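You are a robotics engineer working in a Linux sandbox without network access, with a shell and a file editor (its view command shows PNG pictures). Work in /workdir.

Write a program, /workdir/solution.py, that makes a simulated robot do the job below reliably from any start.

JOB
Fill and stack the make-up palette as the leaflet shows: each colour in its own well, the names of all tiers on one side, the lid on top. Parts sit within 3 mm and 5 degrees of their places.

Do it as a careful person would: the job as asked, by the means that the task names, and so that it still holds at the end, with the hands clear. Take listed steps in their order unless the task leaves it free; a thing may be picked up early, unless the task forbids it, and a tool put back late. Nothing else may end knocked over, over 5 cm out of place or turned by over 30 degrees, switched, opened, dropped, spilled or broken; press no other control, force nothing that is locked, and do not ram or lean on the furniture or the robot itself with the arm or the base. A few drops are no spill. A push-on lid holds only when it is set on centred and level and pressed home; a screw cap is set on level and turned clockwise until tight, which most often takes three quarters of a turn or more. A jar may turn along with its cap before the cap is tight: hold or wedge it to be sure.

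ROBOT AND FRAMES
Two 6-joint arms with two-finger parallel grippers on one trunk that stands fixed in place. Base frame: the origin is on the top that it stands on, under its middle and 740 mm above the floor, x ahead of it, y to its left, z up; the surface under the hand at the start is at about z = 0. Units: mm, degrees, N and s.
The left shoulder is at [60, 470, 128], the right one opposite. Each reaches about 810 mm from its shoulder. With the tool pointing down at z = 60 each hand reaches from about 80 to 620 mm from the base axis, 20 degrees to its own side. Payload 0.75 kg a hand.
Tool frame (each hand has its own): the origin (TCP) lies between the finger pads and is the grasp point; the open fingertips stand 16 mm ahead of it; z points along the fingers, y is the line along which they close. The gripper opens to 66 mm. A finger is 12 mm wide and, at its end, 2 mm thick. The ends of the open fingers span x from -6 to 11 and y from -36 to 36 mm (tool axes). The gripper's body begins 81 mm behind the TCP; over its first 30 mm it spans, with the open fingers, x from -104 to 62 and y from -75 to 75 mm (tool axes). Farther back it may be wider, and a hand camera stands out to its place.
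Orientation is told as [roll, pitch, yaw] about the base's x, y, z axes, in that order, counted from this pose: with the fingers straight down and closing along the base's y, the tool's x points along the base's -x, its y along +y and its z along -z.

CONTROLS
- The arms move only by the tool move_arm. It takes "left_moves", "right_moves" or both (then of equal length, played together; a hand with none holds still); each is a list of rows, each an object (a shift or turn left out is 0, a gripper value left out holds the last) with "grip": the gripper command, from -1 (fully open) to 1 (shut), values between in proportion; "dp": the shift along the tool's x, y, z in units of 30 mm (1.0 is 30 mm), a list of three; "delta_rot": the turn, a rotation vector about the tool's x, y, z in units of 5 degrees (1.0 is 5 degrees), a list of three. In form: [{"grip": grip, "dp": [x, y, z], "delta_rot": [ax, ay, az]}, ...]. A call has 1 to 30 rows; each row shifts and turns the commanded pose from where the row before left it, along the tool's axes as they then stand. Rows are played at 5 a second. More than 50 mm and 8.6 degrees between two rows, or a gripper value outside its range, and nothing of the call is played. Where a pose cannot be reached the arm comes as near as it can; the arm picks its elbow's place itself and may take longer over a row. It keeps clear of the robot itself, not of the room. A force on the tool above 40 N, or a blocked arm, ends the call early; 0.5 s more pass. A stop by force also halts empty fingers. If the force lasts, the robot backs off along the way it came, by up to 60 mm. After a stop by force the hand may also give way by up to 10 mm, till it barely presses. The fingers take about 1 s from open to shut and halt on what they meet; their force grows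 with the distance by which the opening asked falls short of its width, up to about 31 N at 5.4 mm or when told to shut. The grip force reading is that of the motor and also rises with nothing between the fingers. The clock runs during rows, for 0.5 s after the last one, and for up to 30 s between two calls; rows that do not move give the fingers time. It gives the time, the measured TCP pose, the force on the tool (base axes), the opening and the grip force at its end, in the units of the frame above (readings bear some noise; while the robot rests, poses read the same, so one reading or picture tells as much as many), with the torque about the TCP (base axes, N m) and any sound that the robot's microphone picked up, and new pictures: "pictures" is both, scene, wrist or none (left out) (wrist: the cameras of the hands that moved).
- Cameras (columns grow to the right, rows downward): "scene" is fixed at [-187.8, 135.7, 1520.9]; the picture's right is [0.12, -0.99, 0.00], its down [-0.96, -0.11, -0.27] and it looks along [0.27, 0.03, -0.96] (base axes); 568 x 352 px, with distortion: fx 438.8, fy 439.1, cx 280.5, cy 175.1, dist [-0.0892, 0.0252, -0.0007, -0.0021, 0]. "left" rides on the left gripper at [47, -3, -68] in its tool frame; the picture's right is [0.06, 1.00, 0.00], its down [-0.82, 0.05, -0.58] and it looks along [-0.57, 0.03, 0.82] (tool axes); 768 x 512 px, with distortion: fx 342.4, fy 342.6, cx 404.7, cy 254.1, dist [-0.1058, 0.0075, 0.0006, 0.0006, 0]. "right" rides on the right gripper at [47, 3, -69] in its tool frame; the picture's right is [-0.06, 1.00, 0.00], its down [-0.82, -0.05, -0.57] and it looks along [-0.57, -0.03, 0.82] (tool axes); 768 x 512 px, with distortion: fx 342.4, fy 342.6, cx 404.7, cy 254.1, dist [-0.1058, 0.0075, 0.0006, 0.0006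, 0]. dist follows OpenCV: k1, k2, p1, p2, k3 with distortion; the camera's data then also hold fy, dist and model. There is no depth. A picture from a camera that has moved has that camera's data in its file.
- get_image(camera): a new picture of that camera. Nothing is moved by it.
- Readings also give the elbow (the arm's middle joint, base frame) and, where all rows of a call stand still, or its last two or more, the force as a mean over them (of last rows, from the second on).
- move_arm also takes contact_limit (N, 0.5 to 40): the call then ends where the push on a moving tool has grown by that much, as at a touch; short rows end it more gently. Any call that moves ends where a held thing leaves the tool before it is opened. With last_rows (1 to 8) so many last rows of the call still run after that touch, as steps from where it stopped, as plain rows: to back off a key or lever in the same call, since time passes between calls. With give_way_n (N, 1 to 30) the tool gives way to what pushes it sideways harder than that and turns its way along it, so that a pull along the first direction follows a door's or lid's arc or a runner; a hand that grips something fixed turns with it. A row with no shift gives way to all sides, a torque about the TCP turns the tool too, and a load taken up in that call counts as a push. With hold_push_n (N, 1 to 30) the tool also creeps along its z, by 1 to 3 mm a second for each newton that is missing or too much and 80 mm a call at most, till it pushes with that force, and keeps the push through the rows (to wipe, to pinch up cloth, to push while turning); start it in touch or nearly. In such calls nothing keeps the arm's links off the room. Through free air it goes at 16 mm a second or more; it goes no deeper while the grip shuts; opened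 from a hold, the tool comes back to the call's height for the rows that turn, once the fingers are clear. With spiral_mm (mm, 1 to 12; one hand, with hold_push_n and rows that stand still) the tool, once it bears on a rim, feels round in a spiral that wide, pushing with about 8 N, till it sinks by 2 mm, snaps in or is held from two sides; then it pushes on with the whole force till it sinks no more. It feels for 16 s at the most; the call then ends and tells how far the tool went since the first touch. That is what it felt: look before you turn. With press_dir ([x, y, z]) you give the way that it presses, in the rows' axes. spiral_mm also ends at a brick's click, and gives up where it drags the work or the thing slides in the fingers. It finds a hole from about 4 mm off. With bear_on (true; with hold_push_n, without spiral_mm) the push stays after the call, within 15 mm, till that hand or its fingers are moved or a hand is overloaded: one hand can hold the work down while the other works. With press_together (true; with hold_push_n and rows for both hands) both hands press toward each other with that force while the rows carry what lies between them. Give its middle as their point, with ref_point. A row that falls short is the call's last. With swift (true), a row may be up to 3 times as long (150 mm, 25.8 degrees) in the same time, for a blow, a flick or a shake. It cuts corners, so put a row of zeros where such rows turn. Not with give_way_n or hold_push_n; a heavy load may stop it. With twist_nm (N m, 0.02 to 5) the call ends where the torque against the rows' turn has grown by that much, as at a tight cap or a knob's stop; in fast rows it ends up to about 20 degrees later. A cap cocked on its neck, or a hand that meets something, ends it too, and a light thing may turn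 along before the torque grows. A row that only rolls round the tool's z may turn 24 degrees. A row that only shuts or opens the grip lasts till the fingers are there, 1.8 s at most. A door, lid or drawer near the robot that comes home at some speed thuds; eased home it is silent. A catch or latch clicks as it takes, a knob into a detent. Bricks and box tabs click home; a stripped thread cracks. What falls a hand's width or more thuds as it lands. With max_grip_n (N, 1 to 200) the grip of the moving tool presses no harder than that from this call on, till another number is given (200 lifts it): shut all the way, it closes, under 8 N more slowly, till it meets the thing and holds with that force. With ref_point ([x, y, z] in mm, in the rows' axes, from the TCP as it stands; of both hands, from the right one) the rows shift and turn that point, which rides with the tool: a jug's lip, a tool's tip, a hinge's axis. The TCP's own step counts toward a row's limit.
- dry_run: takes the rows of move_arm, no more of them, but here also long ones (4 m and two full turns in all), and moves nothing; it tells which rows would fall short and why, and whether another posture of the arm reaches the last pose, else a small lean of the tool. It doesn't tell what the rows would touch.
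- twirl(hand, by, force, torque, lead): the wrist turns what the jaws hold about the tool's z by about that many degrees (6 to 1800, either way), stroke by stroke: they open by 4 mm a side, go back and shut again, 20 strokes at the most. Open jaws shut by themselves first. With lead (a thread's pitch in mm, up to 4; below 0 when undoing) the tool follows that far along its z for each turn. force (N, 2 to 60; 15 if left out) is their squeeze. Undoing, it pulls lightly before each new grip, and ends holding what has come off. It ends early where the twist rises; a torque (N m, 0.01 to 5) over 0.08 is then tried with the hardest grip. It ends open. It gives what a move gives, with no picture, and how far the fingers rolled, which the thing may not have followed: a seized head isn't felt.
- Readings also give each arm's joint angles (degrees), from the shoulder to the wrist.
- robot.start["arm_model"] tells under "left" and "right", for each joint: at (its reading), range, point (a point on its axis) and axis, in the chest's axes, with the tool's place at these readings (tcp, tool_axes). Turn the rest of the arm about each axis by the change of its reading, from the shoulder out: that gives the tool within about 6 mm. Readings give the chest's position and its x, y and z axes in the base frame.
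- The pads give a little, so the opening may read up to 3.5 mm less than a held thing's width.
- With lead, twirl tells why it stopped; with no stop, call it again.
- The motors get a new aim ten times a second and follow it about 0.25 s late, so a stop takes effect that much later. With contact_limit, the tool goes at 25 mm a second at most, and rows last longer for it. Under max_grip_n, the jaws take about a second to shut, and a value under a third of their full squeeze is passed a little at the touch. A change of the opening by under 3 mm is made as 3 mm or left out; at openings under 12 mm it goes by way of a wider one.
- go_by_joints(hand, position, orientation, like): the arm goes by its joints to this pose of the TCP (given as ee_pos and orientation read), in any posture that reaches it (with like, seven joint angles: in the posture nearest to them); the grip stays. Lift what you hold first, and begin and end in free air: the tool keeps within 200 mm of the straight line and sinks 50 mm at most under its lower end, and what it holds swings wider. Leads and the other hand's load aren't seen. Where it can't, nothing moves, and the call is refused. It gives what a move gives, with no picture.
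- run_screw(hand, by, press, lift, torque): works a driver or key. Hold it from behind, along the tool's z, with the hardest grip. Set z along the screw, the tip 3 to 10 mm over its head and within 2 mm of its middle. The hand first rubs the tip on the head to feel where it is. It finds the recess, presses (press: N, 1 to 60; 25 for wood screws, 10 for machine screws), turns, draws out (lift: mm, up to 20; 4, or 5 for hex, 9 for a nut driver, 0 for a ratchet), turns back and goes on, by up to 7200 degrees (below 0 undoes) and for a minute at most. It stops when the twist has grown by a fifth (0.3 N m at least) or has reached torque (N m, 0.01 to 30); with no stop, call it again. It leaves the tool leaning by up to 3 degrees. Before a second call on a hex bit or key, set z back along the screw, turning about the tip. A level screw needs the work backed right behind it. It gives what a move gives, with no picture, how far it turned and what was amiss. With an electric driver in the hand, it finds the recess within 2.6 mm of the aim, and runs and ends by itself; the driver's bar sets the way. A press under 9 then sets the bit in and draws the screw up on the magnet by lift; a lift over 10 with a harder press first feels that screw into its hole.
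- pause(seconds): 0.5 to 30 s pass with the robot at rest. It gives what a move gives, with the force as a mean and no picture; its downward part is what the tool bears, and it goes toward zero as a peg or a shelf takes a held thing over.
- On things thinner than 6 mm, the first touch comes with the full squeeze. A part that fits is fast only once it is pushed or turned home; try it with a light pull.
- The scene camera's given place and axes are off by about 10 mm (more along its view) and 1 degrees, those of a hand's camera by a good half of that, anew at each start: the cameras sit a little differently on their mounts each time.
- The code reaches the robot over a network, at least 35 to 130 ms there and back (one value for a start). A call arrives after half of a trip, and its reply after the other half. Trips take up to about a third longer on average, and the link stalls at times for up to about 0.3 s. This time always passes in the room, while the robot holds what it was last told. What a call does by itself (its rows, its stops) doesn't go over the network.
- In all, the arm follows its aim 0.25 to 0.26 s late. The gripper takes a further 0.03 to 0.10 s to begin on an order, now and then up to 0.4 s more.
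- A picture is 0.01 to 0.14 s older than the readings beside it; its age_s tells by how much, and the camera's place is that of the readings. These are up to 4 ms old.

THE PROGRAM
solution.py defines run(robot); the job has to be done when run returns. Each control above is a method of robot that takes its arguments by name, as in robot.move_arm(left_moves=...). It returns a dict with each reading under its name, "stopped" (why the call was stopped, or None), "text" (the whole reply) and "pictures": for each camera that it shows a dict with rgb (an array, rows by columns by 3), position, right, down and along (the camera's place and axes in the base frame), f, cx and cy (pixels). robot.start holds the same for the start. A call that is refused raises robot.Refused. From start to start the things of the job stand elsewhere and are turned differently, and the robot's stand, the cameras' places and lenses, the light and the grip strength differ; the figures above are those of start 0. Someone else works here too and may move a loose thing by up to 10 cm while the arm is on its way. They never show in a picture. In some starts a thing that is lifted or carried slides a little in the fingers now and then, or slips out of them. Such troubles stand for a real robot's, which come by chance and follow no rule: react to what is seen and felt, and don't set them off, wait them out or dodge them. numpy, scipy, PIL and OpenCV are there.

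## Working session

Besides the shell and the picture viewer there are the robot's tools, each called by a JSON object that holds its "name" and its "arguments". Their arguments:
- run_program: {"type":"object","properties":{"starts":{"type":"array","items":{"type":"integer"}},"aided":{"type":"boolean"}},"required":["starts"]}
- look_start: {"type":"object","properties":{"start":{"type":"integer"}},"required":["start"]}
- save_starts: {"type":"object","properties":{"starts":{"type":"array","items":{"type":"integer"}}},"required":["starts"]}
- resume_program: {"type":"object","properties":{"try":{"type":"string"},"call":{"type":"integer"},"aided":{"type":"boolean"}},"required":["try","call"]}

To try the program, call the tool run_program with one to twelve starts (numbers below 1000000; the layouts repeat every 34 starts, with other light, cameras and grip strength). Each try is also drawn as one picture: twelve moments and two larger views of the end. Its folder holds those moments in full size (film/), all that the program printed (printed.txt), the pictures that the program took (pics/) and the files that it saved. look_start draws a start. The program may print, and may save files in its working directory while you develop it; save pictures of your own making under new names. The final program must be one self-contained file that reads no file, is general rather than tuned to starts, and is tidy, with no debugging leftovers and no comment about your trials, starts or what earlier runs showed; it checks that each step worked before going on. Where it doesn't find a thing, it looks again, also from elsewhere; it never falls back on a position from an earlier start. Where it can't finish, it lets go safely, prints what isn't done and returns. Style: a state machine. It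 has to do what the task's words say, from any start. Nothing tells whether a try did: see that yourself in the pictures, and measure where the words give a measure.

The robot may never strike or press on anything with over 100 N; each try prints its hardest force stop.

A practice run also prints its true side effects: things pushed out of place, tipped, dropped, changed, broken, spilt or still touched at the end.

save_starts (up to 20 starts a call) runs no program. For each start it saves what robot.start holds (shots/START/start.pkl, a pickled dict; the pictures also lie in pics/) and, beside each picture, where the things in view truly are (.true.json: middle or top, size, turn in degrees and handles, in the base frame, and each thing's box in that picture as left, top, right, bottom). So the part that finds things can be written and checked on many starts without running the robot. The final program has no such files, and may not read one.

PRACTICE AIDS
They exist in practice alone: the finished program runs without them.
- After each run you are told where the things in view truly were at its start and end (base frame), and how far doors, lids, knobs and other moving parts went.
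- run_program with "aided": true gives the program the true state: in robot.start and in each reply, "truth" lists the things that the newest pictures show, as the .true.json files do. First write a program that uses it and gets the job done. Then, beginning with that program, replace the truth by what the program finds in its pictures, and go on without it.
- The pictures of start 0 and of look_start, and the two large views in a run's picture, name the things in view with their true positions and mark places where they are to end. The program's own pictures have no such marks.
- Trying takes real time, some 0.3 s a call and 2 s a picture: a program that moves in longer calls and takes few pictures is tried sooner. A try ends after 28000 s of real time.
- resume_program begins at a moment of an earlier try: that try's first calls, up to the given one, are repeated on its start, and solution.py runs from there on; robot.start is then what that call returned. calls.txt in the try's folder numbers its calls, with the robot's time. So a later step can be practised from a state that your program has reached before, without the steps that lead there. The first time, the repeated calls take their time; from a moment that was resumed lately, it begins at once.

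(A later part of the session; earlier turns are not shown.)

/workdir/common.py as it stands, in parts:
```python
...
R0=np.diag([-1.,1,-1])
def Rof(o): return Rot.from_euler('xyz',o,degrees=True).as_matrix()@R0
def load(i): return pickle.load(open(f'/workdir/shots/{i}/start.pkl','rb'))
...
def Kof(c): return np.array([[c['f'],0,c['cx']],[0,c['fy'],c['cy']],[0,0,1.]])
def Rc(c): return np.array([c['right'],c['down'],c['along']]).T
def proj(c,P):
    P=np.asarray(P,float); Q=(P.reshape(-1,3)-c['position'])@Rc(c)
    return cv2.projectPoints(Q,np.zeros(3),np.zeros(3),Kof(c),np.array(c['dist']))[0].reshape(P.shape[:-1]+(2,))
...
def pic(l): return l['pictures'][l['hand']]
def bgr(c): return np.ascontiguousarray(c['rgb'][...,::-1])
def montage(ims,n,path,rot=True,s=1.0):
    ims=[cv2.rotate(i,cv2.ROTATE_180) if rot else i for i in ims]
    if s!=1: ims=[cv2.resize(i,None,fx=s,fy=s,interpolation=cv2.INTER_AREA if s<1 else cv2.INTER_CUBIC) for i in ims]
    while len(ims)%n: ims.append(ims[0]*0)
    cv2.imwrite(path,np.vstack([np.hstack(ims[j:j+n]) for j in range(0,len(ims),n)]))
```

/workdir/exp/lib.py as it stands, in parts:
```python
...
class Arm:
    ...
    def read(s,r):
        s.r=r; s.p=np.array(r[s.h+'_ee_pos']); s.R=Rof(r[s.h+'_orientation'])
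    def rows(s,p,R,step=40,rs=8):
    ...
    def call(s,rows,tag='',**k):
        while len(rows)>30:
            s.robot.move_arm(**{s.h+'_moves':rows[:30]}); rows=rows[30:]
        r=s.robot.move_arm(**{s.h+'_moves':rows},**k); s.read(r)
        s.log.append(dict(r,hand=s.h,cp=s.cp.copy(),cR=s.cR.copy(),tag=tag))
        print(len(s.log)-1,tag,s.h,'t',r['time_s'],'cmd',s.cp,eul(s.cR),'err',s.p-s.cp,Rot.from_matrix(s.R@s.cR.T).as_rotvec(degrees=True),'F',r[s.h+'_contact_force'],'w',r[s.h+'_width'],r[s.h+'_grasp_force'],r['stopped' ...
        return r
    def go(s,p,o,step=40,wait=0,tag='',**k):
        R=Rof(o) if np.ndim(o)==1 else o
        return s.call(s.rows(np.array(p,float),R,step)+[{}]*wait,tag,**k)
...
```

```bash
cd /workdir; python3 -c "
from common import *
L=pickle.load(open('runs/005_start0/log.pkl','rb'))
def crop(i,x,y,g=1.0,w=200,h=130):
    im=cv2.rotate(bgr(pic(L[i])),cv2.ROTATE_180)[y:y+h,x:x+w]
    im=np.clip(im*g,0,255).astype(np.uint8)
    return cv2.resize(im,None,fx=4,fy=4,interpolation=cv2.INTER_CUBIC)
montage([crop(3,50,382),crop(53,490,355,2.2),crop(6,440,140),crop(36,100,382),crop(44,230,382),crop(33,280,100)],2,'v/a.png',rot=False)
montage([bgr(pic(L[i])) for i in (36,37,38,43,45,47,56,58,33)],3,'v/b.png',s=0.75)
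"
```

```text
(no output)
```

View /workdir/v/a.png

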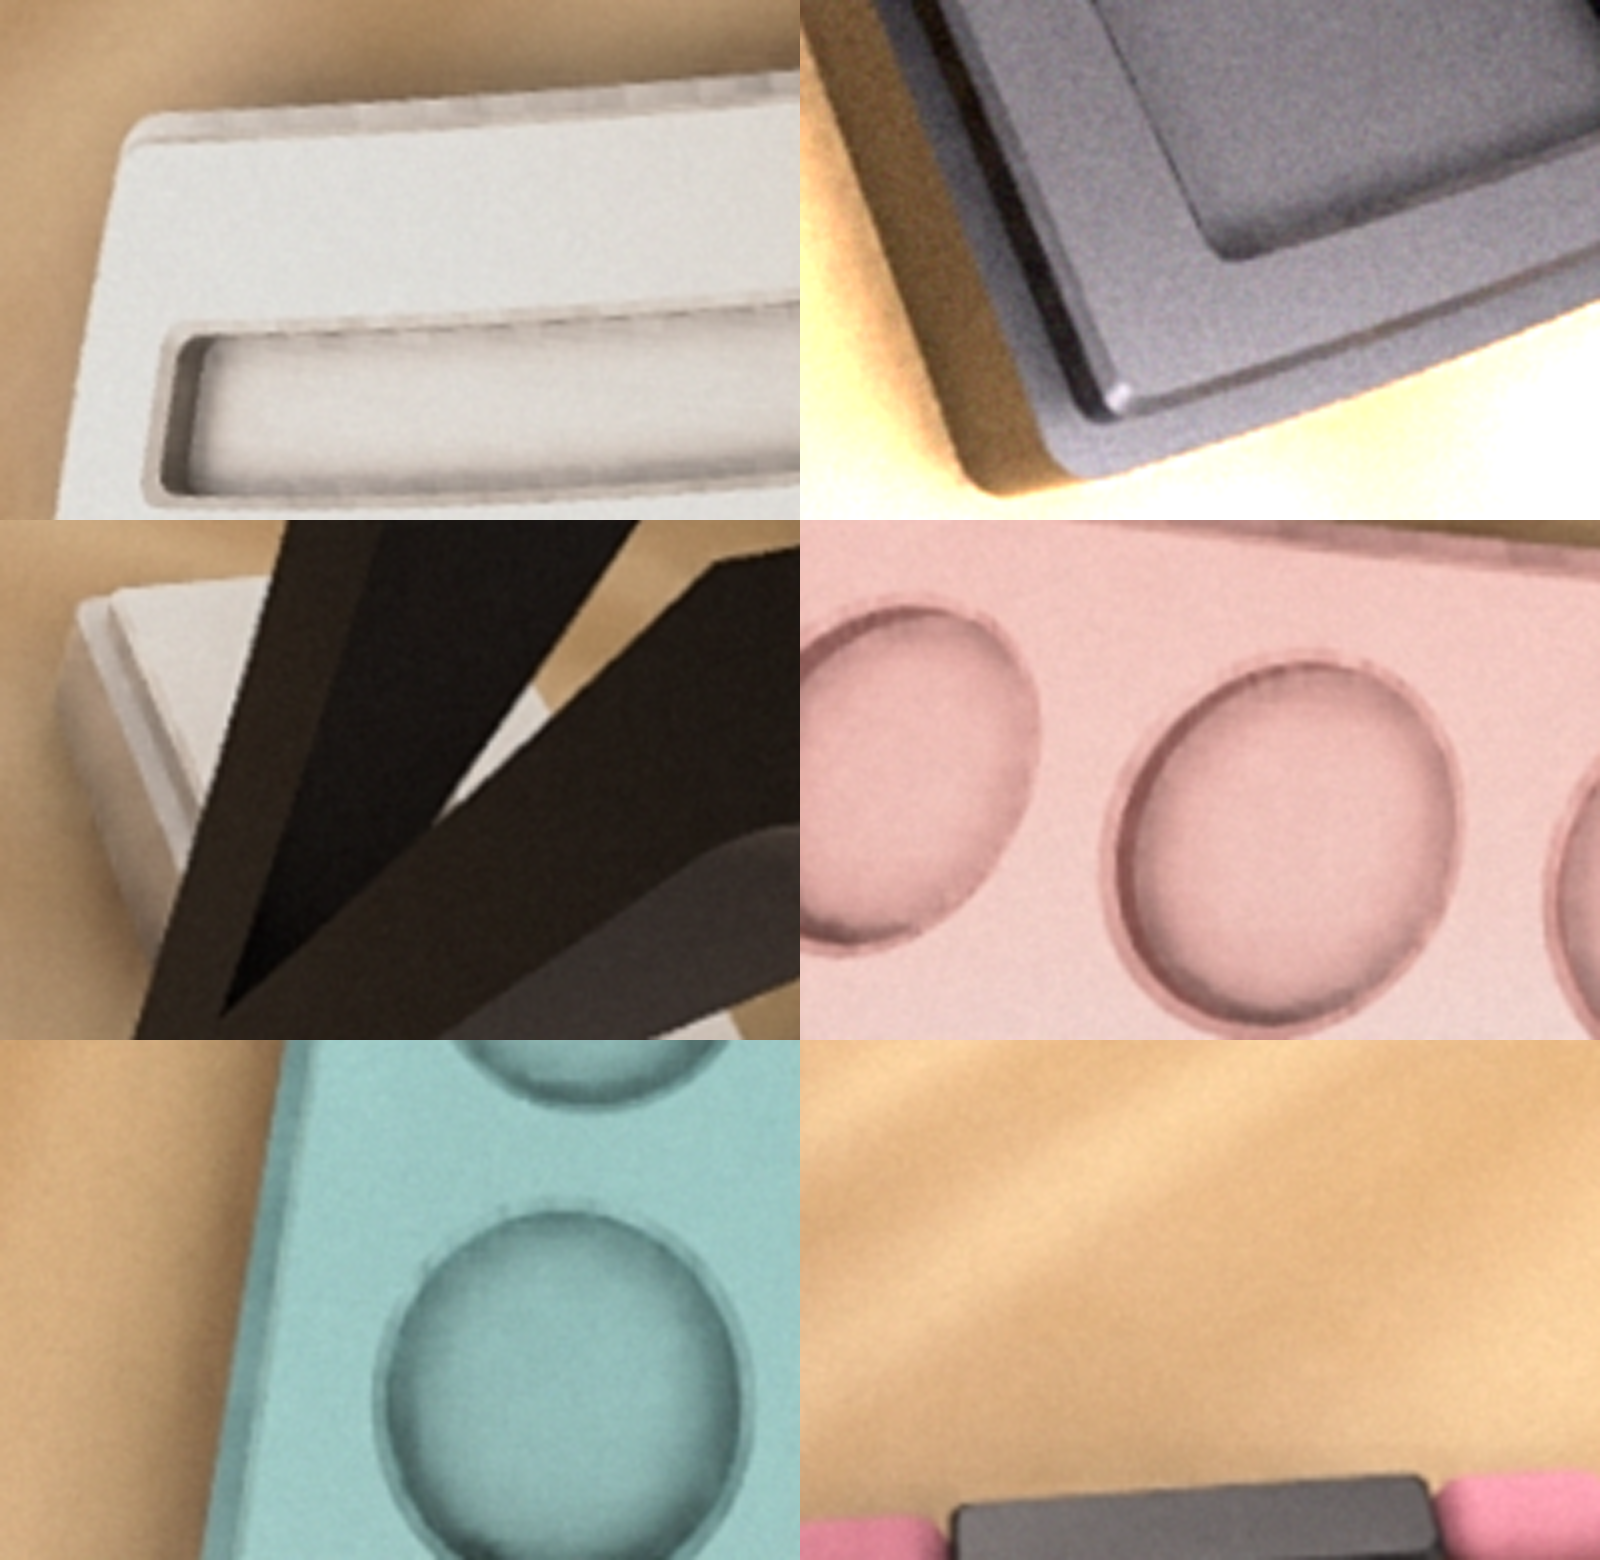

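View /workdir/v/b.png

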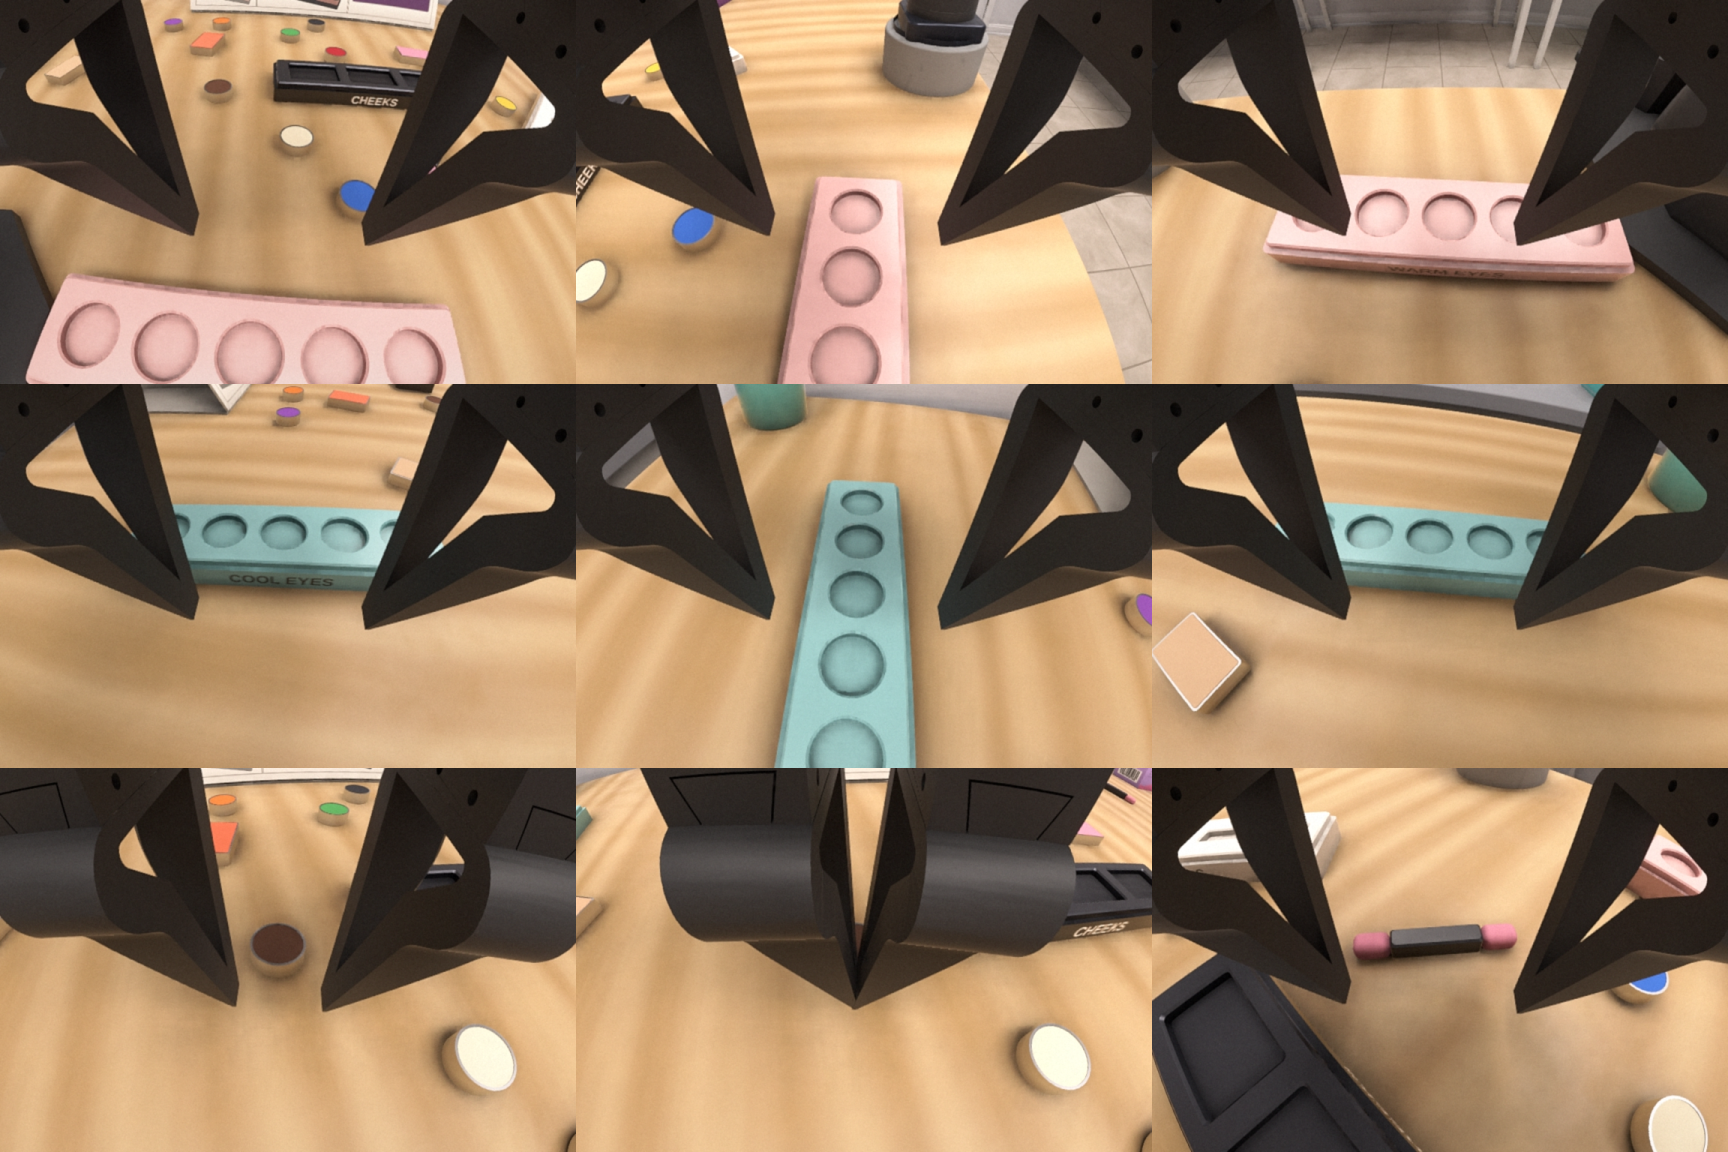

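```bash
cd /workdir; python3 -c "
from common import *
L=pickle.load(open('runs/005_start0/log.pkl','rb'))
print(L[22]['truth'][:3]); print(L[22].keys())
print(open('shots/0/pics/000_left.true.json').read()[:700])
for h in ('left','right'):
  for i in (0,1,5): 
    m=load(i)['arm_model'][h]; P=np.array(m['point']); print(h,np.linalg.norm(np.diff(P,axis=0),axis=1),np.linalg.norm(np.array(m['tcp'])-P[5]),np.linalg.norm(P[5]-P[3]))
"; ls runs/005_start0/pics | head -5
```

```text
[{'name': 'palette base', 'centre': [325.0, 150.0, 11.0], 'size': [200.0, 54.0, 21.0], 'yaw': -90.0, 'tilt': 0, 'foot_top_z': [0.0, 21.0]}, {'name': 'pink blush pan', 'centre': [421.0, 58.0, 5.0], 'size': [48.0, 30.0, 11.0], 'yaw': -94.0, 'tilt': 0, 'foot_top_z': [0.0, 11.0]}, {'name': 'beige blush pan', 'centre': [358.0, 487.0, 5.0], 'size': [48.0, 30.0, 11.0], 'yaw': -21.0, 'tilt': 0, 'foot_top_z': [0.0, 11.0]}]
dict_keys(['stopped', 'text', 'time_s', 'left_ee_pos', 'left_orientation', 'left_contact_force', 'left_wrist_torque', 'left_width', 'left_grasp_force', 'left_joint angles', 'left_elbow', 'right_ee_pos', 'right_orientation', 'right_contact_force', 'right_wrist_torque', 'right_width', 'right_grasp_force', 'right_joint angles', 'right_elbow', "left joints allow a turn about the tool's z of", 'chest position', 'chest axes', 'truth', 'pictures', 'hand', 'cp', 'cR', 'tag'])
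{"time_s": 0.0, "things": [{"name": "palette base", "centre": [325.0, 150.0, 11.0], "size": [200.0, 54.0, 21.0], "yaw": -90.0, "tilt": 0, "foot_top_z": [0.0, 21.0], "box": [97, -9, 310, 89]}, {"name": "pink blush pan", "centre": [421.0, 58.0, 5.0], "size": [48.0, 30.0, 11.0], "yaw": -94.0, "tilt": 0, "foot_top_z": [0.0, 11.0], "box": [124, 112, 175, 149]}, {"name": "beige blush pan", "centre": [358.0, 487.0, 5.0], "size": [48.0, 30.0, 11.0], "yaw": -21.0, "tilt": 0, "foot_top_z": [0.0, 11.0], "box": [508, 65, 563, 124]}, {"name": "orange blush pan", "centre": [421.0, 332.0, 5.0], "size": [48.0, 30.0, 11.0], "yaw": -13.0, "tilt": 0, "foot_top_z": [0.0, 11.0], "box": [365, 115, 402, 165]}, {"n
left [ 48.      0.    305.867 200.011  99.967 104.704] 199.70766134527742 299.9778991859234
left [ 48.      0.    305.884 200.021 100.062 104.705] 199.709263680982 300.0834217346903
left [ 48.      0.    305.923 199.955 100.002 104.707] 199.71301910491462 299.95709693221124
right [ 48.      0.    305.905 199.969 100.01  104.814] 199.82667489602085 299.97916594323675
right [ 48.      0.    305.848 200.03  100.015 104.707] 199.7122179537346 300.04481331961057
right [ 48.      0.    305.909 200.035 100.02  104.709] 199.71534743228924 300.0551116045184
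000_left.json
000_left.png
000_right.json
000_right.png
000_scene.json
```

```bash
cd /workdir; cat > exp/truecam.py <<'EOF'
import sys; sys.path.insert(0,'/workdir')
from common import *
from scipy.optimize import least_squares
def corners(t):
    s=np.array(t['size'])/2; C=np.array([[a,b,c] for a in(-1,1) for b in (-1,1) for c in (-1,1)])*s
    P=C@Rot.from_euler('z',t['yaw'],degrees=True).as_matrix().T+t['centre']
    P[:,2]=np.where(C[:,2]<0,0,t['size'][2]); return P
def moved(c,x):
    R=Rot.from_rotvec(x[3:],degrees=True).as_matrix()
    return dict(c,position=c['position']+x[:3],right=R@c['right'],down=R@c['down'],along=R@c['along'])
out={}
for i in range(34):
    d=load(i); s=str(i)
    for cam in ['scene','left','right']:
        c=d['pictures'][cam]; T=json.load(open(f'shots/{i}/pics/000_{cam}.true.json'))['things']
        H,W=c['rgb'].shape[:2]
        T=[t for t in T if t['box'][0]>0 and t['box'][1]>0 and t['box'][2]<W and t['box'][3]<H]
        if len(T)<5: continue
        def res(x):
            cc=moved(c,x); r=[]
            for t in T:
                uv=proj(cc,corners(t)); r+=list(np.r_[uv.min(0),uv.max(0)]-t['box'])
            return np.array(r)
        o=least_squares(res,np.zeros(6),loss='soft_l1')
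        out[i,cam]=moved(c,o.x)
        s+=f' | {cam[0]} {np.round(o.x[:3],0)} {np.round(o.x[3:],1)} {np.std(o.fun):.1f}'
    if i<22: print(s)
pickle.dump(out,open('truecams.pkl','wb'))
EOF
python3 exp/truecam.py
```

```text
Traceback (most recent call last):
  File "/workdir/exp/truecam.py", line 17, in <module>
    T=[t for t in T if t['box'][0]>0 and t['box'][1]>0 and t['box'][2]<W and t['box'][3]<H]
                       ~^^^^^^^
KeyError: 'box'
```

```bash
cd /workdir; sed -i "s/T=\[t for t in T if t\['box'\]/T=[t for t in T if 'box' in t and t['box']/" exp/truecam.py; python3 exp/truecam.py
```

```text
0 | s [26.  4. 31.] [-0.5  1.5  1.1] 1.2 | l [-9.  2.  3.] [-0.8 -2.6  0.7] 5.1 | r [14.  9. 25.] [-5.   2.9 -2.2] 6.4
1 | s [32. -3.  4.] [-0.1  0.1 -0.1] 1.1 | l [-6. -5.  8.] [ 2.  -2.1  0. ] 2.0
2 | s [64. -2. 25.] [0.8 2.2 0.7] 2.8 | l [-5.  6. -2.] [-3.3  2.9  2.4] 5.7 | r [-10.   2.   9.] [-2.9 -2.7  0.1] 5.8
3 | s [ 55. -24.  35.] [1.2 3.  0.8] 1.6 | l [-10. -12.   0.] [ 1.  -1.4  4.6] 4.2
4 | s [-13.  -7.  15.] [ 0.1 -1.  -0.7] 1.0 | l [-2.  1.  3.] [ 1.9 -1.7  0.9] 2.5
5 | s [15. -4. 14.] [-0.8  2.3 -0.4] 5.0 | l [ 0. -2. -0.] [-2.5  2.5  0.6] 7.5 | r [ 9. -1.  4.] [-1.1  2.1  2.6] 4.6
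6 | s [ 10. -30.  21.] [0.3 0.7 0.4] 1.7 | l [-4.  8.  0.] [ 3.1 -1.8  1.9] 4.8 | r [12.  4. -3.] [-4.  -3.5  2. ] 3.1
7 | s [ 22. -17.  -6.] [1.  1.9 0.3] 2.5 | l [-16.   0. -28.] [-0.2 -7.7 -0.7] 9.2 | r [-11.  -0.  16.] [3.1 1.8 4.1] 4.1
8 | s [ 12. -12. -21.] [0.  0.6 0.3] 1.3 | l [-5.  1. 11.] [ 1.9 -2.   1. ] 3.7 | r [-9.  5. -5.] [-1.4 -0.5 -1.5] 4.4
9 | s [ 0. -5. 20.] [ 0.7  0.1 -1.3] 1.4 | l [ 8. -1. 18.] [ 3.1  3.  -3.4] 2.2
10 | s [162. -21.  49.] [1.2 6.3 0.1] 2.0 | l [ 3.  2. 26.] [-1.3  7.1 -0.1] 7.6 | r [ 7. -2. -0.] [-0.6  0.5  1.2] 3.4
11 | s [35. -2. 18.] [0.9 2.4 0.6] 3.9 | l [ 4. -1.  5.] [-0.5 -0.3  1.4] 3.2 | r [ 2. -2. -3.] [ 2.8  1.6 -0.9] 3.5
12 | s [ 2. -7. -5.] [-0.1 -0.4  0.2] 1.5 | l [-6. -4. -3.] [-2.4 -0.5 -1.2] 3.6 | r [-1.  8. 14.] [-3.1  1.9  1.8] 5.2
13 | s [7. 3. 9.] [0.4 0.5 0. ] 1.2 | l [-3.  4.  2.] [ 0.4  0.5 -0.6] 2.7
14 | s [ 13. -32.  10.] [1.6 0.6 1.3] 1.1 | l [-19.  -7.  -9.] [ 3.9 -7.8 -2.2] 6.3 | r [-16.   7.  -9.] [ 0.4 -1.4 -4.3] 8.7
15 | s [31. 14. 15.] [-0.7  0.9 -0.3] 1.3 | l [-9. -2. -2.] [-1.  -1.6  2.5] 4.4 | r [-28.  -1.   0.] [ 3.3 -0.4 -1.9] 9.3
16 | s [-20.  -1. -15.] [ 0.2 -0.6 -0.3] 1.6 | l [-7. -5.  3.] [-0.   0.1  0.3] 3.6 | r [-15.  -0.   6.] [-1.9 -0.8  0.6] 5.6
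17 | s [  5.  -6. -10.] [0.4 0.2 1. ] 1.1 | l [-18.   0.  -2.] [ 1.6 -3.6 -1.5] 4.5
18 | s [ 25. -17.  10.] [1.1 1.5 0. ] 1.9 | l [-4.  1. -2.] [-0.1 -2.4  1.8] 2.4
19 | s [25. 26. 19.] [-1.4  1.2  0.1] 1.8 | l [-10.  -7.   0.] [ 0.5 -3.1  1.3] 4.3 | r [ 3.  0. -2.] [0.8 2.2 1.5] 2.7
20 | s [47. 11. 27.] [-1.3  1.8 -0.7] 1.9 | l [ 9.  6. -7.] [-1.   1.6  4.8] 2.6 | r [-9. 14. -9.] [-2.5 -2.9 -0.9] 5.1
21 | s [82. 22. 27.] [ 0.5  3.7 -0.4] 1.3 | l [-5. -4. 10.] [ 2.5 -0.4 -3.5] 1.8 | r [18.  6. 32.] [-1.8  3.6 -0.3] 5.0
```

```bash
cd /workdir; cat > exp/colours.py <<'EOF'
import sys; sys.path.insert(0,'/workdir')
from common import *
import collections
A=collections.defaultdict(list); W=[]
for i in range(34):
    d=load(i)
    for cam in ['scene','left','right']:
        c=d['pictures'][cam]; T=json.load(open(f'shots/{i}/pics/000_{cam}.true.json'))['things']
        im=c['rgb'].astype(float); H,Wd=im.shape[:2]
        l=np.log(im+4); a=l[...,0]-l[...,1]; b=l[...,1]-l[...,2]
        m=(a>0.08)&(a<0.5)&(b>0.22)&(b<0.7)&(im[...,0]>90)
        wood=np.median(im[m],0); W.append(np.r_[wood,cam=='scene'])
        for t in T:
            if 'box' not in t: continue
            x0,y0,x1,y1=t['box']
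            if x0<0 or y0<0 or x1>Wd or y1>H: continue
            cx,cy=(x0+x1)/2,(y0+y1)/2; r=max(1,min(x1-x0,y1-y0)*0.12)
            col=np.median(im[int(round(cy-r)):int(round(cy+r))+1,int(round(cx-r)):int(round(cx+r))+1].reshape(-1,3),0)
            A[t['name'],cam=='scene'].append(np.log((col+4)/(wood+4)))
W=np.array(W); lw=np.log(W[:,:3])
print('wood',W[:,:3].mean(0),W[:,:3].min(0),W[:,:3].max(0),np.percentile(lw[:,0]-lw[:,1],[0,50,100]),np.percentile(lw[:,1]-lw[:,2],[0,50,100]))
for (n,s),a in sorted(A.items()):
    a=np.array(a); f=np.c_[a.mean(1),a[:,0]-a[:,1],a[:,1]-a[:,2]]
    med=np.median(f,0); print(f'{n:22s}',int(s),len(a),med,1.48*np.median(abs(f-med),0), (np.exp(np.median(a,0))*(np.array([204,164,114])+4)-4).round())
EOF
python3 exp/colours.py
```

```text
wood [200.735 160.255 110.765] [158. 128.  85.] [245. 202. 138.] [0.134 0.225 0.32 ] [0.277 0.375 0.486]
beige blush pan        0 42 [ 0.133  0.006 -0.095] [0.055 0.012 0.012] [228. 183. 140.]
beige blush pan        1 31 [ 0.104  0.011 -0.085] [0.061 0.014 0.012] [218. 176. 135.]
black eyeshadow pan    0 30 [-0.929 -0.164 -0.343] [0.054 0.011 0.018] [61. 58. 58.]
black eyeshadow pan    1 32 [-0.934 -0.144 -0.311] [0.082 0.024 0.023] [63. 58. 55.]
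blue eyeshadow pan     0 35 [-0.258 -0.655 -0.889] [0.047 0.014 0.026] [ 73. 116. 201.]
blue eyeshadow pan     1 30 [-0.283 -0.589 -0.849] [0.051 0.047 0.032] [ 78. 112. 185.]
brown eyeshadow pan    0 26 [-0.682  0.171 -0.09 ] [0.066 0.007 0.012] [110.  74.  56.]
brown eyeshadow pan    1 32 [-0.661  0.164 -0.075] [0.068 0.018 0.023] [112.  76.  57.]
cream eyeshadow pan    0 18 [ 0.345 -0.144 -0.187] [0.046 0.04  0.02 ] [244. 229. 196.]
cream eyeshadow pan    1 29 [ 0.352 -0.151 -0.194] [0.044 0.035 0.027] [240. 232. 199.]
green eyeshadow pan    0 29 [-0.345 -0.783  0.256] [0.039 0.011 0.008] [ 91. 164.  87.]
green eyeshadow pan    1 32 [-0.32  -0.714  0.236] [0.077 0.055 0.026] [ 97. 162.  89.]
orange blush pan       0 38 [-0.172  0.464  0.002] [0.063 0.052 0.019] [238. 117.  81.]
orange blush pan       1 29 [-0.181  0.487  0.015] [0.074 0.04  0.02 ] [235. 116.  79.]
orange eyeshadow pan   0 32 [-0.28   0.421  0.439] [0.049 0.034 0.03 ] [233. 124.  54.]
orange eyeshadow pan   1 31 [-0.265  0.384  0.353] [0.057 0.045 0.052] [226. 124.  59.]
palette base           0 24 [-0.967 -0.175 -0.379] [0.087 0.007 0.01 ] [58. 56. 57.]
palette base           1 34 [-1.034 -0.165 -0.362] [0.107 0.014 0.011] [55. 52. 52.]
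pink blush pan         0 42 [ 0.136  0.247 -0.435] [0.045 0.035 0.016] [239. 149. 163.]
pink blush pan         1 29 [ 0.105  0.245 -0.423] [0.045 0.048 0.015] [232. 147. 158.]
pink palette tier      0 3 [ 0.164  0.059 -0.296] [0.028 0.007 0.002] [227. 172. 163.]
pink palette tier      1 34 [ 0.175  0.05  -0.278] [0.055 0.018 0.011] [228. 176. 162.]
purple eyeshadow pan   0 36 [-0.208  0.351 -1.041] [0.04  0.011 0.028] [146.  82. 168.]
purple eyeshadow pan   1 31 [-0.24   0.322 -0.977] [0.061 0.021 0.043] [142.  83. 154.]
red eyeshadow pan      0 40 [-0.613  0.976 -0.416] [0.061 0.018 0.015] [183.  53.  57.]
red eyeshadow pan      1 33 [-0.635  0.924 -0.366] [0.077 0.06  0.036] [178.  55.  56.]
silver eyeshadow pan   0 29 [ 0.08  -0.17  -0.336] [0.039 0.008 0.014] [177. 169. 166.]
silver eyeshadow pan   1 31 [ 0.125 -0.166 -0.319] [0.068 0.009 0.011] [186. 176. 170.]
teal palette tier      0 24 [ 0.048 -0.463 -0.315] [0.04  0.009 0.013] [140. 181. 174.]
teal palette tier      1 34 [ 0.041 -0.45  -0.3  ] [0.034 0.014 0.012] [142. 180. 171.]
white palette tier     1 1 [ 0.46  -0.15  -0.283] [0. 0. 0.] [267. 250. 233.]
yellow eyeshadow pan   0 35 [-0.134  0.009  0.812] [0.071 0.036 0.127] [235. 189.  56.]
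yellow eyeshadow pan   1 32 [-0.075  0.006  0.731] [0.05  0.025 0.107] [235. 191.  62.]
```

```bash
cd /workdir; cat > exp/kin.py <<'EOF'
import numpy as np
from scipy.spatial.transform import Rotation as Rot
def rx(a): c,s=np.cos(np.radians(a)),np.sin(np.radians(a)); return np.array([[1,0,0],[0,c,-s],[0,s,c]])
def ry(a): c,s=np.cos(np.radians(a)),np.sin(np.radians(a)); return np.array([[c,0,s],[0,1,0],[-s,0,c]])
def rz(a): c,s=np.cos(np.radians(a)),np.sin(np.radians(a)); return np.array([[c,-s,0],[s,c,0],[0,0,1]])
SIDE={'left':1,'right':-1}
UP=np.array([60.,0,300]); FORE=300.; HAND=199.7
# q = heading, shoulder, elbow, roll, pitch, spin  (readings without the fixed third one)
def fk(h,q):
    s=SIDE[h]; sh=np.array([60,470*s,128.1])
    R=rz(-s*q[0])@ry(q[1]); e=sh+R@UP
    R=R@ry(q[2]); w=e+R[:,2]*FORE
    R=R@rz(-s*q[3])@ry(q[4])@rz(-s*q[5])
    return w+R[:,2]*HAND,R
def ik(h,p,R):
    s=SIDE[h]; sh=np.array([60,470*s,128.1])
    w=p-R[:,2]*HAND-sh; head=np.degrees(np.arctan2(w[1],w[0])); r=np.hypot(w[0],w[1]); d=np.linalg.norm(w); U=np.linalg.norm(UP)
    bend=np.degrees(np.arccos(np.clip((d*d-U*U-FORE**2)/(2*U*FORE),-1,1)))
    lift=np.degrees(np.arccos(np.clip((d*d+U*U-FORE**2)/(2*U*d),-1,1)))
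    off=np.degrees(np.arctan2(UP[0],UP[2]))
    q1=np.degrees(np.arctan2(r,w[2]))-lift-off; q2=bend+off
    M=(rz(head)@ry(q1+q2)).T@R
    a=np.degrees(np.arctan2(M[1,2],M[0,2])); b=np.degrees(np.arccos(np.clip(M[2,2],-1,1))); c=np.degrees(np.arctan2(M[2,1],-M[2,0]))
    return np.array([-s*head,q1,q2,-s*a,b,-s*c])
EOF
python3 -c "
from common import *
from exp.kin import *
L=pickle.load(open('runs/004_start0/log.pkl','rb'))[1:]+pickle.load(open('runs/005_start0/log.pkl','rb'))[1:]
prev={}
for k,l in enumerate(L):
    h=l['hand']; q=np.delete(l[h+'_joint angles'],2); p=np.array(l[h+'_ee_pos']); R=Rof(l[h+'_orientation'])
    qi=ik(h,p,R); qc=ik(h,l['cp'],l['cR'])
    if k<4: print(qi-q, fk(h,q)[0]-p)
    if h in prev and h=='left' and 30<k<70: print(np.round(qc-prev[h],0),np.round(qi-qc,2), np.round(qc[1:3]))
    prev[h]=qc
"
```

```text
[ 0.041 -0.056  0.114 -0.039  0.033  0.059] [0.537 0.286 0.308]
[-0.068 -0.161  0.206  0.009 -0.093  0.038] [ 0.321 -0.794  0.024]
[-0.08  -0.047  0.121  0.018 -0.114  0.015] [-0.185 -0.568  0.267]
[-0.041 -0.161  0.169 -0.003 -0.049  0.044] [ 0.125 -0.677 -0.526]
[ 30.  39. -29.   0. -10.  30.] [-0.14 -0.49  0.7  -0.29 -0.07 -0.08] [19. 84.]
[  0.   3.   7.   0. -10.   0.] [-0.13 -0.66 -0.23 -0.31  0.46 -0.11] [22. 90.]
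[ 7. -7. 11.  0. -4.  7.] [-0.43  1.39 -0.15 -0.47  0.46 -0.12] [ 15. 102.]
[  1.   8. -13.  -0.   5. -89.] [-0.17 -0.59  0.66 -0.56 -0.2   0.44] [23. 89.]
[-5. -9. 14.  0. -5. -5.] [ 0.24  1.46  0.14 -0.53 -0.15  0.49] [ 14. 102.]
[  7.  -3.   2.   0.   1. -83.] [-0.05  1.66 -0.11 -0.65 -0.13  0.84] [ 11. 104.]
[-11.  13. -16.  -0.   3. -11.] [ 0.36 -0.79  0.95 -0.62 -0.44  0.6 ] [25. 88.]
[  6. -11.   5.  -0.   6.  96.] [-0.08  1.82 -0.23 -0.47 -0.27 -0.03] [13. 93.]
[13.  9. -1.  0. -8. 53.] [-0.18 -0.59  1.06 -0.75  0.1   0.22] [22. 92.]
[ 0.  2.  2. -0. -3.  0.] [-0.17 -0.35 -0.1  -0.76  0.21  0.28] [24. 94.]
[  3. -13.  21.   0.  -8.   3.] [-0.36  1.72 -0.28 -0.68  0.19  0.13] [ 11. 114.]
[  4.   8. -13.  -0.   4. -86.] [-0.2  -0.43  0.73 -0.74 -0.27  0.58] [ 19. 101.]
[-12.  -4.   6.   0.  -2. -12.] [ 0.14  1.77 -0.19 -0.62  0.13  0.4 ] [ 15. 107.]
[ -2. -28.  22.   0.   6.  48.] [-0.01  1.5  -0.55 -0.52 -0.41 -0.37] [-13. 129.]
[ 14. -10.   3.   0.   7. 100.] [ 0.25  1.01 -0.03 -0.68 -0.49  0.28] [-23. 132.]
[  0.   6.   8.  -0. -14.  -0.] [-0.06 -0.35 -0.3  -0.67  0.2   0.3 ] [-17. 140.]
[ 13.   6.  -6.   0.  -0. -77.] [-0.14 -0.4   0.86 -0.92 -0.08  0.96] [-11. 134.]
[ -7.  -8.   7.  -0.   1. -97.] [ 0.05  1.23 -0.39 -0.84 -0.21  0.61] [-19. 141.]
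[-10.   4.  -2.  -0.  -3. -10.] [ 0.02 -0.39  0.27 -0.82  0.35  0.59] [-14. 140.]
[-41.   1. -14.  -0.  13.  53.] [ 0.48 -0.68  0.59 -0.19 -0.5  -0.25] [-13. 125.]
[-36.  25. -32.   0.   7. -28.] [ 0.08 -0.36  0.28  0.42 -0.1  -0.13] [12. 93.]
[  0.   4.   6.  -0. -10.  -0.] [-0.04 -0.58 -0.09  0.46  0.19 -0.34] [ 16. 100.]
[-14.   4.  -3.  -0.  -0. -14.] [-0.01  0.01  0.25  0.43 -0.16 -0.4 ] [20. 96.]
[  9.   5. -10.  -0.   5.  99.] [-0.24 -0.25  0.49  0.44 -0.29 -0.5 ] [25. 86.]
[ -1. -11.  17.   0.  -6.  -1.] [ 0.06  1.83 -0.31  0.51  0.16 -0.37] [ 13. 104.]
[-6.  4. -8. -0.  4. 84.] [ 0.15 -0.04  0.38  0.63 -0.19 -0.59] [18. 95.]
[14. -1.  5.  0. -5. 14.] [-0.31  0.63 -0.48  0.67  0.05 -0.72] [ 17. 100.]
[ 21. -24.  19.   0.   5. -77.] [-0.42  1.26 -0.17  0.15 -0.51 -0.08] [ -7. 120.]
[  7.  28. -24.  -0.  -3.  -6.] [-0.04 -0.5   0.86  0.1  -0.47  0.22] [20. 95.]
[ 0.  2.  2.  0. -3.  0.] [-0.06 -0.26 -0.33  0.17  0.17  0.16] [22. 97.]
[  1. -12.  18.  -0.  -7.   1.] [-0.46  1.97 -0.38  0.14 -0.1  -0.54] [ 10. 115.]
[10. -5.  2.  0.  3. 10.] [-0.3   1.44 -0.02  0.22 -0.53 -0.32] [  5. 117.]
[ 0.  2.  2. -0. -4. -0.] [-0.27 -0.41 -0.41  0.16  0.25 -0.26] [  8. 119.]
[  5. -11.  15.   0.  -3.   5.] [-0.44  1.44 -0.02  0.15 -0.38 -0.34] [ -4. 134.]
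[0. 0. 0. 0. 0. 0.] [-0.4   1.3   0.05 -0.02 -0.36 -0.09] [ -4. 134.]
[0. 0. 0. 0. 0. 0.] [-0.16  1.29  0.05 -0.32 -0.37 -0.06] [ -4. 134.]
```

```bash
cd /workdir; cat > exp/pans.py <<'EOF'
import sys; sys.path.insert(0,'/workdir')
from common import *
from scipy.optimize import least_squares
PROT={'blue':(-0.258,-0.655,-0.889),'brown':(-0.68,0.171,-0.09),'cream':(0.345,-0.144,-0.187),'green':(-0.345,-0.783,0.256),'orange':(-0.28,0.421,0.439),
'purple':(-0.208,0.351,-1.041),'red':(-0.613,0.976,-0.416),'yellow':(-0.134,0.009,0.812),'black':(-0.929,-0.164,-0.343),'silver':(0.08,-0.17,-0.336)}
def feats(rgb):
    im=cv2.GaussianBlur(rgb.astype(np.float32),(0,0),0.7)
    l=np.log(im+4); a=l[...,0]-l[...,1]; b=l[...,1]-l[...,2]
    m=(a>0.08)&(a<0.4)&(b>0.22)&(b<0.6)&(im[...,0]>90)&(im[...,0]<252)
    w=np.log(np.median(im[m],0)+4); l=l-w
    return np.stack([l.mean(2),l[...,0]-l[...,1],l[...,1]-l[...,2]],-1)
def norm(c,uv): return cv2.undistortPointsIter(np.asarray(uv,float).reshape(-1,1,2),Kof(c),np.array(c['dist']),None,None,(3,40,1e-9)).reshape(-1,2)
def pan_edges(c,F,name,guess):
    """edge pixels of the coloured disc"""
    uv=proj(c,guess); q=(guess-c['position'])@Rc(c)
    if q[2]<20: return None
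    d=(F-PROT[name])/[0.3,0.09,0.13]; m=((d*d).sum(2)<1.5).astype(np.uint8)
    m=cv2.morphologyEx(m,cv2.MORPH_OPEN,np.ones((3,3)))
    n,lab,st,cen=cv2.connectedComponentsWithStats(m)
    ang=np.linspace(0,2*np.pi,48,endpoint=False); ring=np.c_[np.cos(ang),np.sin(ang),0*ang]
    area=cv2.contourArea(proj(c,guess+12.5*ring).astype(np.float32))
    best=None
    for k in range(1,n):
        x,y,w,h,a=st[k]
        if x<4 or y<4 or x+w>764 or y+h>508 or not 0.6<a/max(area,1)<1.4 or np.hypot(*(cen[k]-uv))>70 or a<120: continue
        cs=cv2.findContours((lab==k).astype(np.uint8),cv2.RETR_EXTERNAL,cv2.CHAIN_APPROX_NONE)[0][0][:,0]
        e=cv2.fitEllipse(cs); 
        if abs(cv2.contourArea(cs)/(np.pi*e[1][0]*e[1][1]/4)-1)>0.03: continue
        best=e,k
    if best is None: return None
    (cx,cy),(A,B),t=best[0]; t=np.radians(t); Rm=np.array([[np.cos(t),-np.sin(t)],[np.sin(t),np.cos(t)]])
    P=np.c_[A/2*np.cos(ang),B/2*np.sin(ang)]@Rm.T+[cx,cy]; N=np.c_[B*np.cos(ang),A*np.sin(ang)]@Rm.T; N/=np.linalg.norm(N,axis=1)[:,None]
    s=np.arange(-4,4.01,0.25); S=(P[:,None]+N[:,None]*s[:,None]).astype(np.float32)
    im=cv2.GaussianBlur(c['rgb'].astype(np.float32),(0,0),0.6)
    pr=cv2.remap(im,S[...,0],S[...,1],cv2.INTER_CUBIC); g=np.linalg.norm(pr[:,2:]-pr[:,:-2],axis=2); ss=s[1:-1]
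    g=g*np.exp(-(ss-0.7)**2/(2*2.5**2)); j=np.clip(g.argmax(1),1,len(ss)-2); i=np.arange(len(j))
    off=ss[j]+0.125*(g[i,j+1]-g[i,j-1])/(2*g[i,j]-g[i,j+1]-g[i,j-1]+1e-6).clip(1e-3)
    E=P+N*off.clip(-4,4)[:,None]
    e=cv2.fitEllipse(E.astype(np.float32))
    (cx,cy),(A,B),t=e; t=np.radians(t); Rm=np.array([[np.cos(t),-np.sin(t)],[np.sin(t),np.cos(t)]])
    r=np.linalg.norm((E-[cx,cy])@Rm/[A/2,B/2],axis=1)-1
    if np.std(r)*(A+B)/4>0.45: return None
    return norm(c,E)
def collect(L):
    out=[]
    for k,l in enumerate(L):
        if not l.get('pictures') or 'hand' not in l: continue
        h=l['hand']; c=l['pictures'][h]; F=feats(c['rgb']); obs={}
        for t in l['truth']:
            n=t['name'].split()[0]
            if 'eyeshadow' in t['name']:
                g=np.array(t['centre'][:2]+[11.]); e=pan_edges(c,F,n,g)
                if e is not None: obs[n]=(g,e)
        out.append(dict(k=k,h=h,obs=obs,p=np.array(l[h+'_ee_pos']),R=Rof(l[h+'_orientation']),q=np.delete(l[h+'_joint angles'],2),cp=l['cp'],cR=l['cR'],camp=c['position'],camR=Rc(c),F=l[h+'_contact_force'],tag=l['tag']))
    return out
def disc_res(p,R,g,e,r=12.7):
    d=np.c_[e,np.ones(len(e))]@R.T; t=(g[2]-p[2])/d[:,2]; X=p+d*t[:,None]
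    return (np.linalg.norm(X[:,:2]-g[:2],axis=1)-r)/t*342
if __name__=='__main__':
    L=pickle.load(open(sys.argv[1]+'/log.pkl','rb')); O=collect(L); pickle.dump(O,open(sys.argv[1]+'/obs.pkl','wb'))
    print([(o['k'],len(o['obs'])) for o in O])
EOF
python3 exp/pans.py runs/004_start0; python3 exp/pans.py runs/005_start0
cat exp/lib.py exp/kin.py > solution.py; cat >> solution.py <<'EOF'
def run(robot):
    import sys; sys.stdout=open('out.txt','w')
    log=[dict(robot.start,tag='start')]
    rng=np.random.default_rng(1)
    A={h:Arm(robot,h,log) for h in ('left','right')}
    def jgo(a,p,R,tag=''):
        q0=ik(a.h,a.cp,a.cR); q1=ik(a.h,p,R); n=int(np.ceil(np.abs(q1-q0).max()/4)); rows=[]
        for i in range(1,n+1):
            pp,RR=fk(a.h,q0+(q1-q0)*i/n); pp[2]=max(pp[2],min(p[2],a.p[2],100)); rows+=a.rows(pp,RR)
        a.call(rows+[{}],tag,pictures='wrist')
    A['right'].go([330,-450,200],[0,0,0]); A['left'].go([330,450,200],[0,0,0])
    pans=[np.array(t['centre']) for t in robot.start['truth'] if 'eyeshadow' in t['name']]
    for h in A:
        a=A[h]; s=SIDE[h]; n=0
        while n<45:
            p=np.array([rng.uniform(150,440),s*rng.uniform(-60,430),rng.uniform(70,200)])
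            R=rz(rng.uniform(-180,180))@ry(rng.uniform(-5,30))@rx(rng.uniform(-10,10))@R0
            q=ik(h,p,R)
            if np.linalg.norm(fk(h,q)[0]-p)>0.1 or q[2]<25 or abs(q[5])>160 or abs(q[3])>100 or np.hypot(p[0]-60,p[1]-s*470)<220 or np.hypot(p[0],p[1])<230: continue
            cam=p+R@[47,0,-68]; D=(np.array(pans)-cam)@R@ry(-35); u=D[:,:2]/D[:,2:]
            if ((D[:,2]>0)&(D[:,2]<400)&(u[:,0]<0.6)&((u[:,0]>0.2)&(abs(u[:,1])<1)|(abs(u[:,1])<0.35)&(u[:,0]>-0.7))).sum()<3: continue
            jgo(a,p,R,'cal'); n+=1
        jgo(a,np.array([330,s*450,200.]),R0)
    pickle.dump(log,open('log.pkl','wb'))
EOF
```

```text
[(1, 0), (2, 5), (3, 4), (4, 3), (5, 3), (6, 4), (7, 5), (8, 2), (9, 2), (10, 2), (11, 1), (12, 1), (14, 3)]
[(2, 3), (3, 2), (4, 0), (5, 1), (6, 1), (7, 0), (8, 0), (9, 2), (10, 0), (11, 0), (12, 0), (13, 1), (14, 0), (16, 0), (17, 0), (18, 0), (19, 0), (20, 0), (21, 3), (22, 3), (23, 4), (24, 0), (25, 1), (26, 2), (27, 3), (28, 3), (29, 1), (30, 1), (31, 0), (32, 0), (33, 0), (35, 3), (36, 2), (37, 0), (38, 0), (39, 1), (41, 1), (42, 0), (43, 1), (44, 0), (45, 0), (46, 0), (47, 0), (49, 1), (50, 0), (51, 1), (52, 2), (53, 1), (54, 1), (55, 1), (56, 1), (57, 0), (58, 0), (59, 0)]
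```

{"name": "run_program", "arguments": {"starts": [1,4], "aided": true}}

```text
start 1: the program ran to its end; ended at 617 s after 136 calls; force stops 0; side effects: none; picture: runs/006_start1/film.png
truly, at the start (base frame, mm): palette base middle [296.0, 161.0, 11.0], turned -83.0 degrees; pink blush pan middle [417.0, 119.0, 5.0], turned 175.0 degrees; beige blush pan middle [402.0, 188.0, 5.0], turned 179.0 degrees; orange blush pan middle [451.0, 439.0, 5.0], turned 85.0 degrees; pink palette tier middle [208.0, 392.0, 11.0], turned -91.0 degrees; cream eyeshadow pan middle [389.0, -51.0, 6.0], turned -141.0 degrees; yellow eyeshadow pan middle [333.0, -10.0, 6.0], turned -15.0 degrees; orange eyeshadow pan middle [210.0, 226.0, 6.0], turned -129.0 degrees; red eyeshadow pan middle [139.0, 187.0, 6.0], turned 32.0 degrees; brown eyeshadow pan middle [414.0, 359.0, 6.0], turned 112.0 degrees; teal palette tier middle [323.0, 382.0, 11.0], turned -79.0 degrees; silver eyeshadow pan middle [604.0, -143.0, 6.0], turned 176.0 degrees; green eyeshadow pan middle [270.0, -23.0, 6.0], turned 60.0 degrees; blue eyeshadow pan middle [271.0, -219.0, 6.0], turned -34.0 degrees; purple eyeshadow pan middle [138.0, 319.0, 6.0], turned 14.0 degrees; black eyeshadow pan middle [355.0, -140.0, 6.0], turned -48.0 degrees
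truly, at the end (base frame, mm): palette base middle [296.0, 161.0, 11.0], turned -83.0 degrees; pink blush pan middle [417.0, 119.0, 5.0], turned 175.0 degrees; beige blush pan middle [402.0, 188.0, 5.0], turned 179.0 degrees; orange blush pan middle [451.0, 439.0, 5.0], turned 85.0 degrees; pink palette tier middle [208.0, 392.0, 11.0], turned -91.0 degrees; cream eyeshadow pan middle [389.0, -51.0, 6.0], turned -141.0 degrees; yellow eyeshadow pan middle [333.0, -10.0, 6.0], turned -15.0 degrees; orange eyeshadow pan middle [210.0, 226.0, 6.0], turned -129.0 degrees; red eyeshadow pan middle [139.0, 187.0, 6.0], turned 32.0 degrees; brown eyeshadow pan middle [414.0, 359.0, 6.0], turned 112.0 degrees; teal palette tier middle [323.0, 382.0, 11.0], turned -79.0 degrees; silver eyeshadow pan middle [604.0, -143.0, 6.0], turned 176.0 degrees; green eyeshadow pan middle [270.0, -23.0, 6.0], turned 60.0 degrees; blue eyeshadow pan middle [271.0, -219.0, 6.0], turned -34.0 degrees; purple eyeshadow pan middle [138.0, 319.0, 6.0], turned 14.0 degrees; black eyeshadow pan middle [355.0, -140.0, 6.0], turned -48.0 degrees

start 4: the program ran to its end; ended at 544 s after 126 calls; force stops 0; side effects: none; picture: runs/006_start4/film.png
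truly, at the start (base frame, mm): palette base middle [151.0, 126.0, 11.0], turned -3.0 degrees; pink blush pan middle [242.0, 19.0, 5.0], turned -13.0 degrees; beige blush pan middle [456.0, 2.0, 5.0], turned -85.0 degrees; orange blush pan middle [421.0, 233.0, 5.0], turned 114.0 degrees; pink palette tier middle [276.0, 325.0, 11.0], turned -89.0 degrees; cream eyeshadow pan middle [348.0, 303.0, 6.0], turned 173.0 degrees; yellow eyeshadow pan middle [287.0, 76.0, 6.0], turned -54.0 degrees; orange eyeshadow pan middle [163.0, 220.0, 6.0], turned -147.0 degrees; red eyeshadow pan middle [281.0, -34.0, 6.0], turned -98.0 degrees; brown eyeshadow pan middle [394.0, 60.0, 6.0], turned -4.0 degrees; teal palette tier middle [423.0, 487.0, 11.0], turned 171.0 degrees; silver eyeshadow pan middle [401.0, -14.0, 6.0], turned 14.0 degrees; green eyeshadow pan middle [340.0, 220.0, 6.0], turned 170.0 degrees; blue eyeshadow pan middle [181.0, -25.0, 6.0], turned -167.0 degrees; purple eyeshadow pan middle [482.0, 208.0, 6.0], turned -62.0 degrees; black eyeshadow pan middle [443.0, -246.0, 6.0], turned -104.0 degrees
truly, at the end (base frame, mm): palette base middle [151.0, 126.0, 11.0], turned -3.0 degrees; pink blush pan middle [242.0, 19.0, 5.0], turned -13.0 degrees; beige blush pan middle [456.0, 2.0, 5.0], turned -85.0 degrees; orange blush pan middle [421.0, 233.0, 5.0], turned 114.0 degrees; pink palette tier middle [276.0, 325.0, 11.0], turned -89.0 degrees; cream eyeshadow pan middle [348.0, 303.0, 6.0], turned 173.0 degrees; yellow eyeshadow pan middle [287.0, 76.0, 6.0], turned -54.0 degrees; orange eyeshadow pan middle [163.0, 220.0, 6.0], turned -147.0 degrees; red eyeshadow pan middle [281.0, -34.0, 6.0], turned -98.0 degrees; brown eyeshadow pan middle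 [394.0, 60.0, 6.0], turned -4.0 degrees; teal palette tier middle [423.0, 487.0, 11.0], turned 171.0 degrees; silver eyeshadow pan middle [401.0, -14.0, 6.0], turned 14.0 degrees; green eyeshadow pan middle [340.0, 220.0, 6.0], turned 170.0 degrees; blue eyeshadow pan middle [181.0, -25.0, 6.0], turned -167.0 degrees; purple eyeshadow pan middle [482.0, 208.0, 6.0], turned -62.0 degrees; black eyeshadow pan middle [443.0, -246.0, 6.0], turned -104.0 degrees
```

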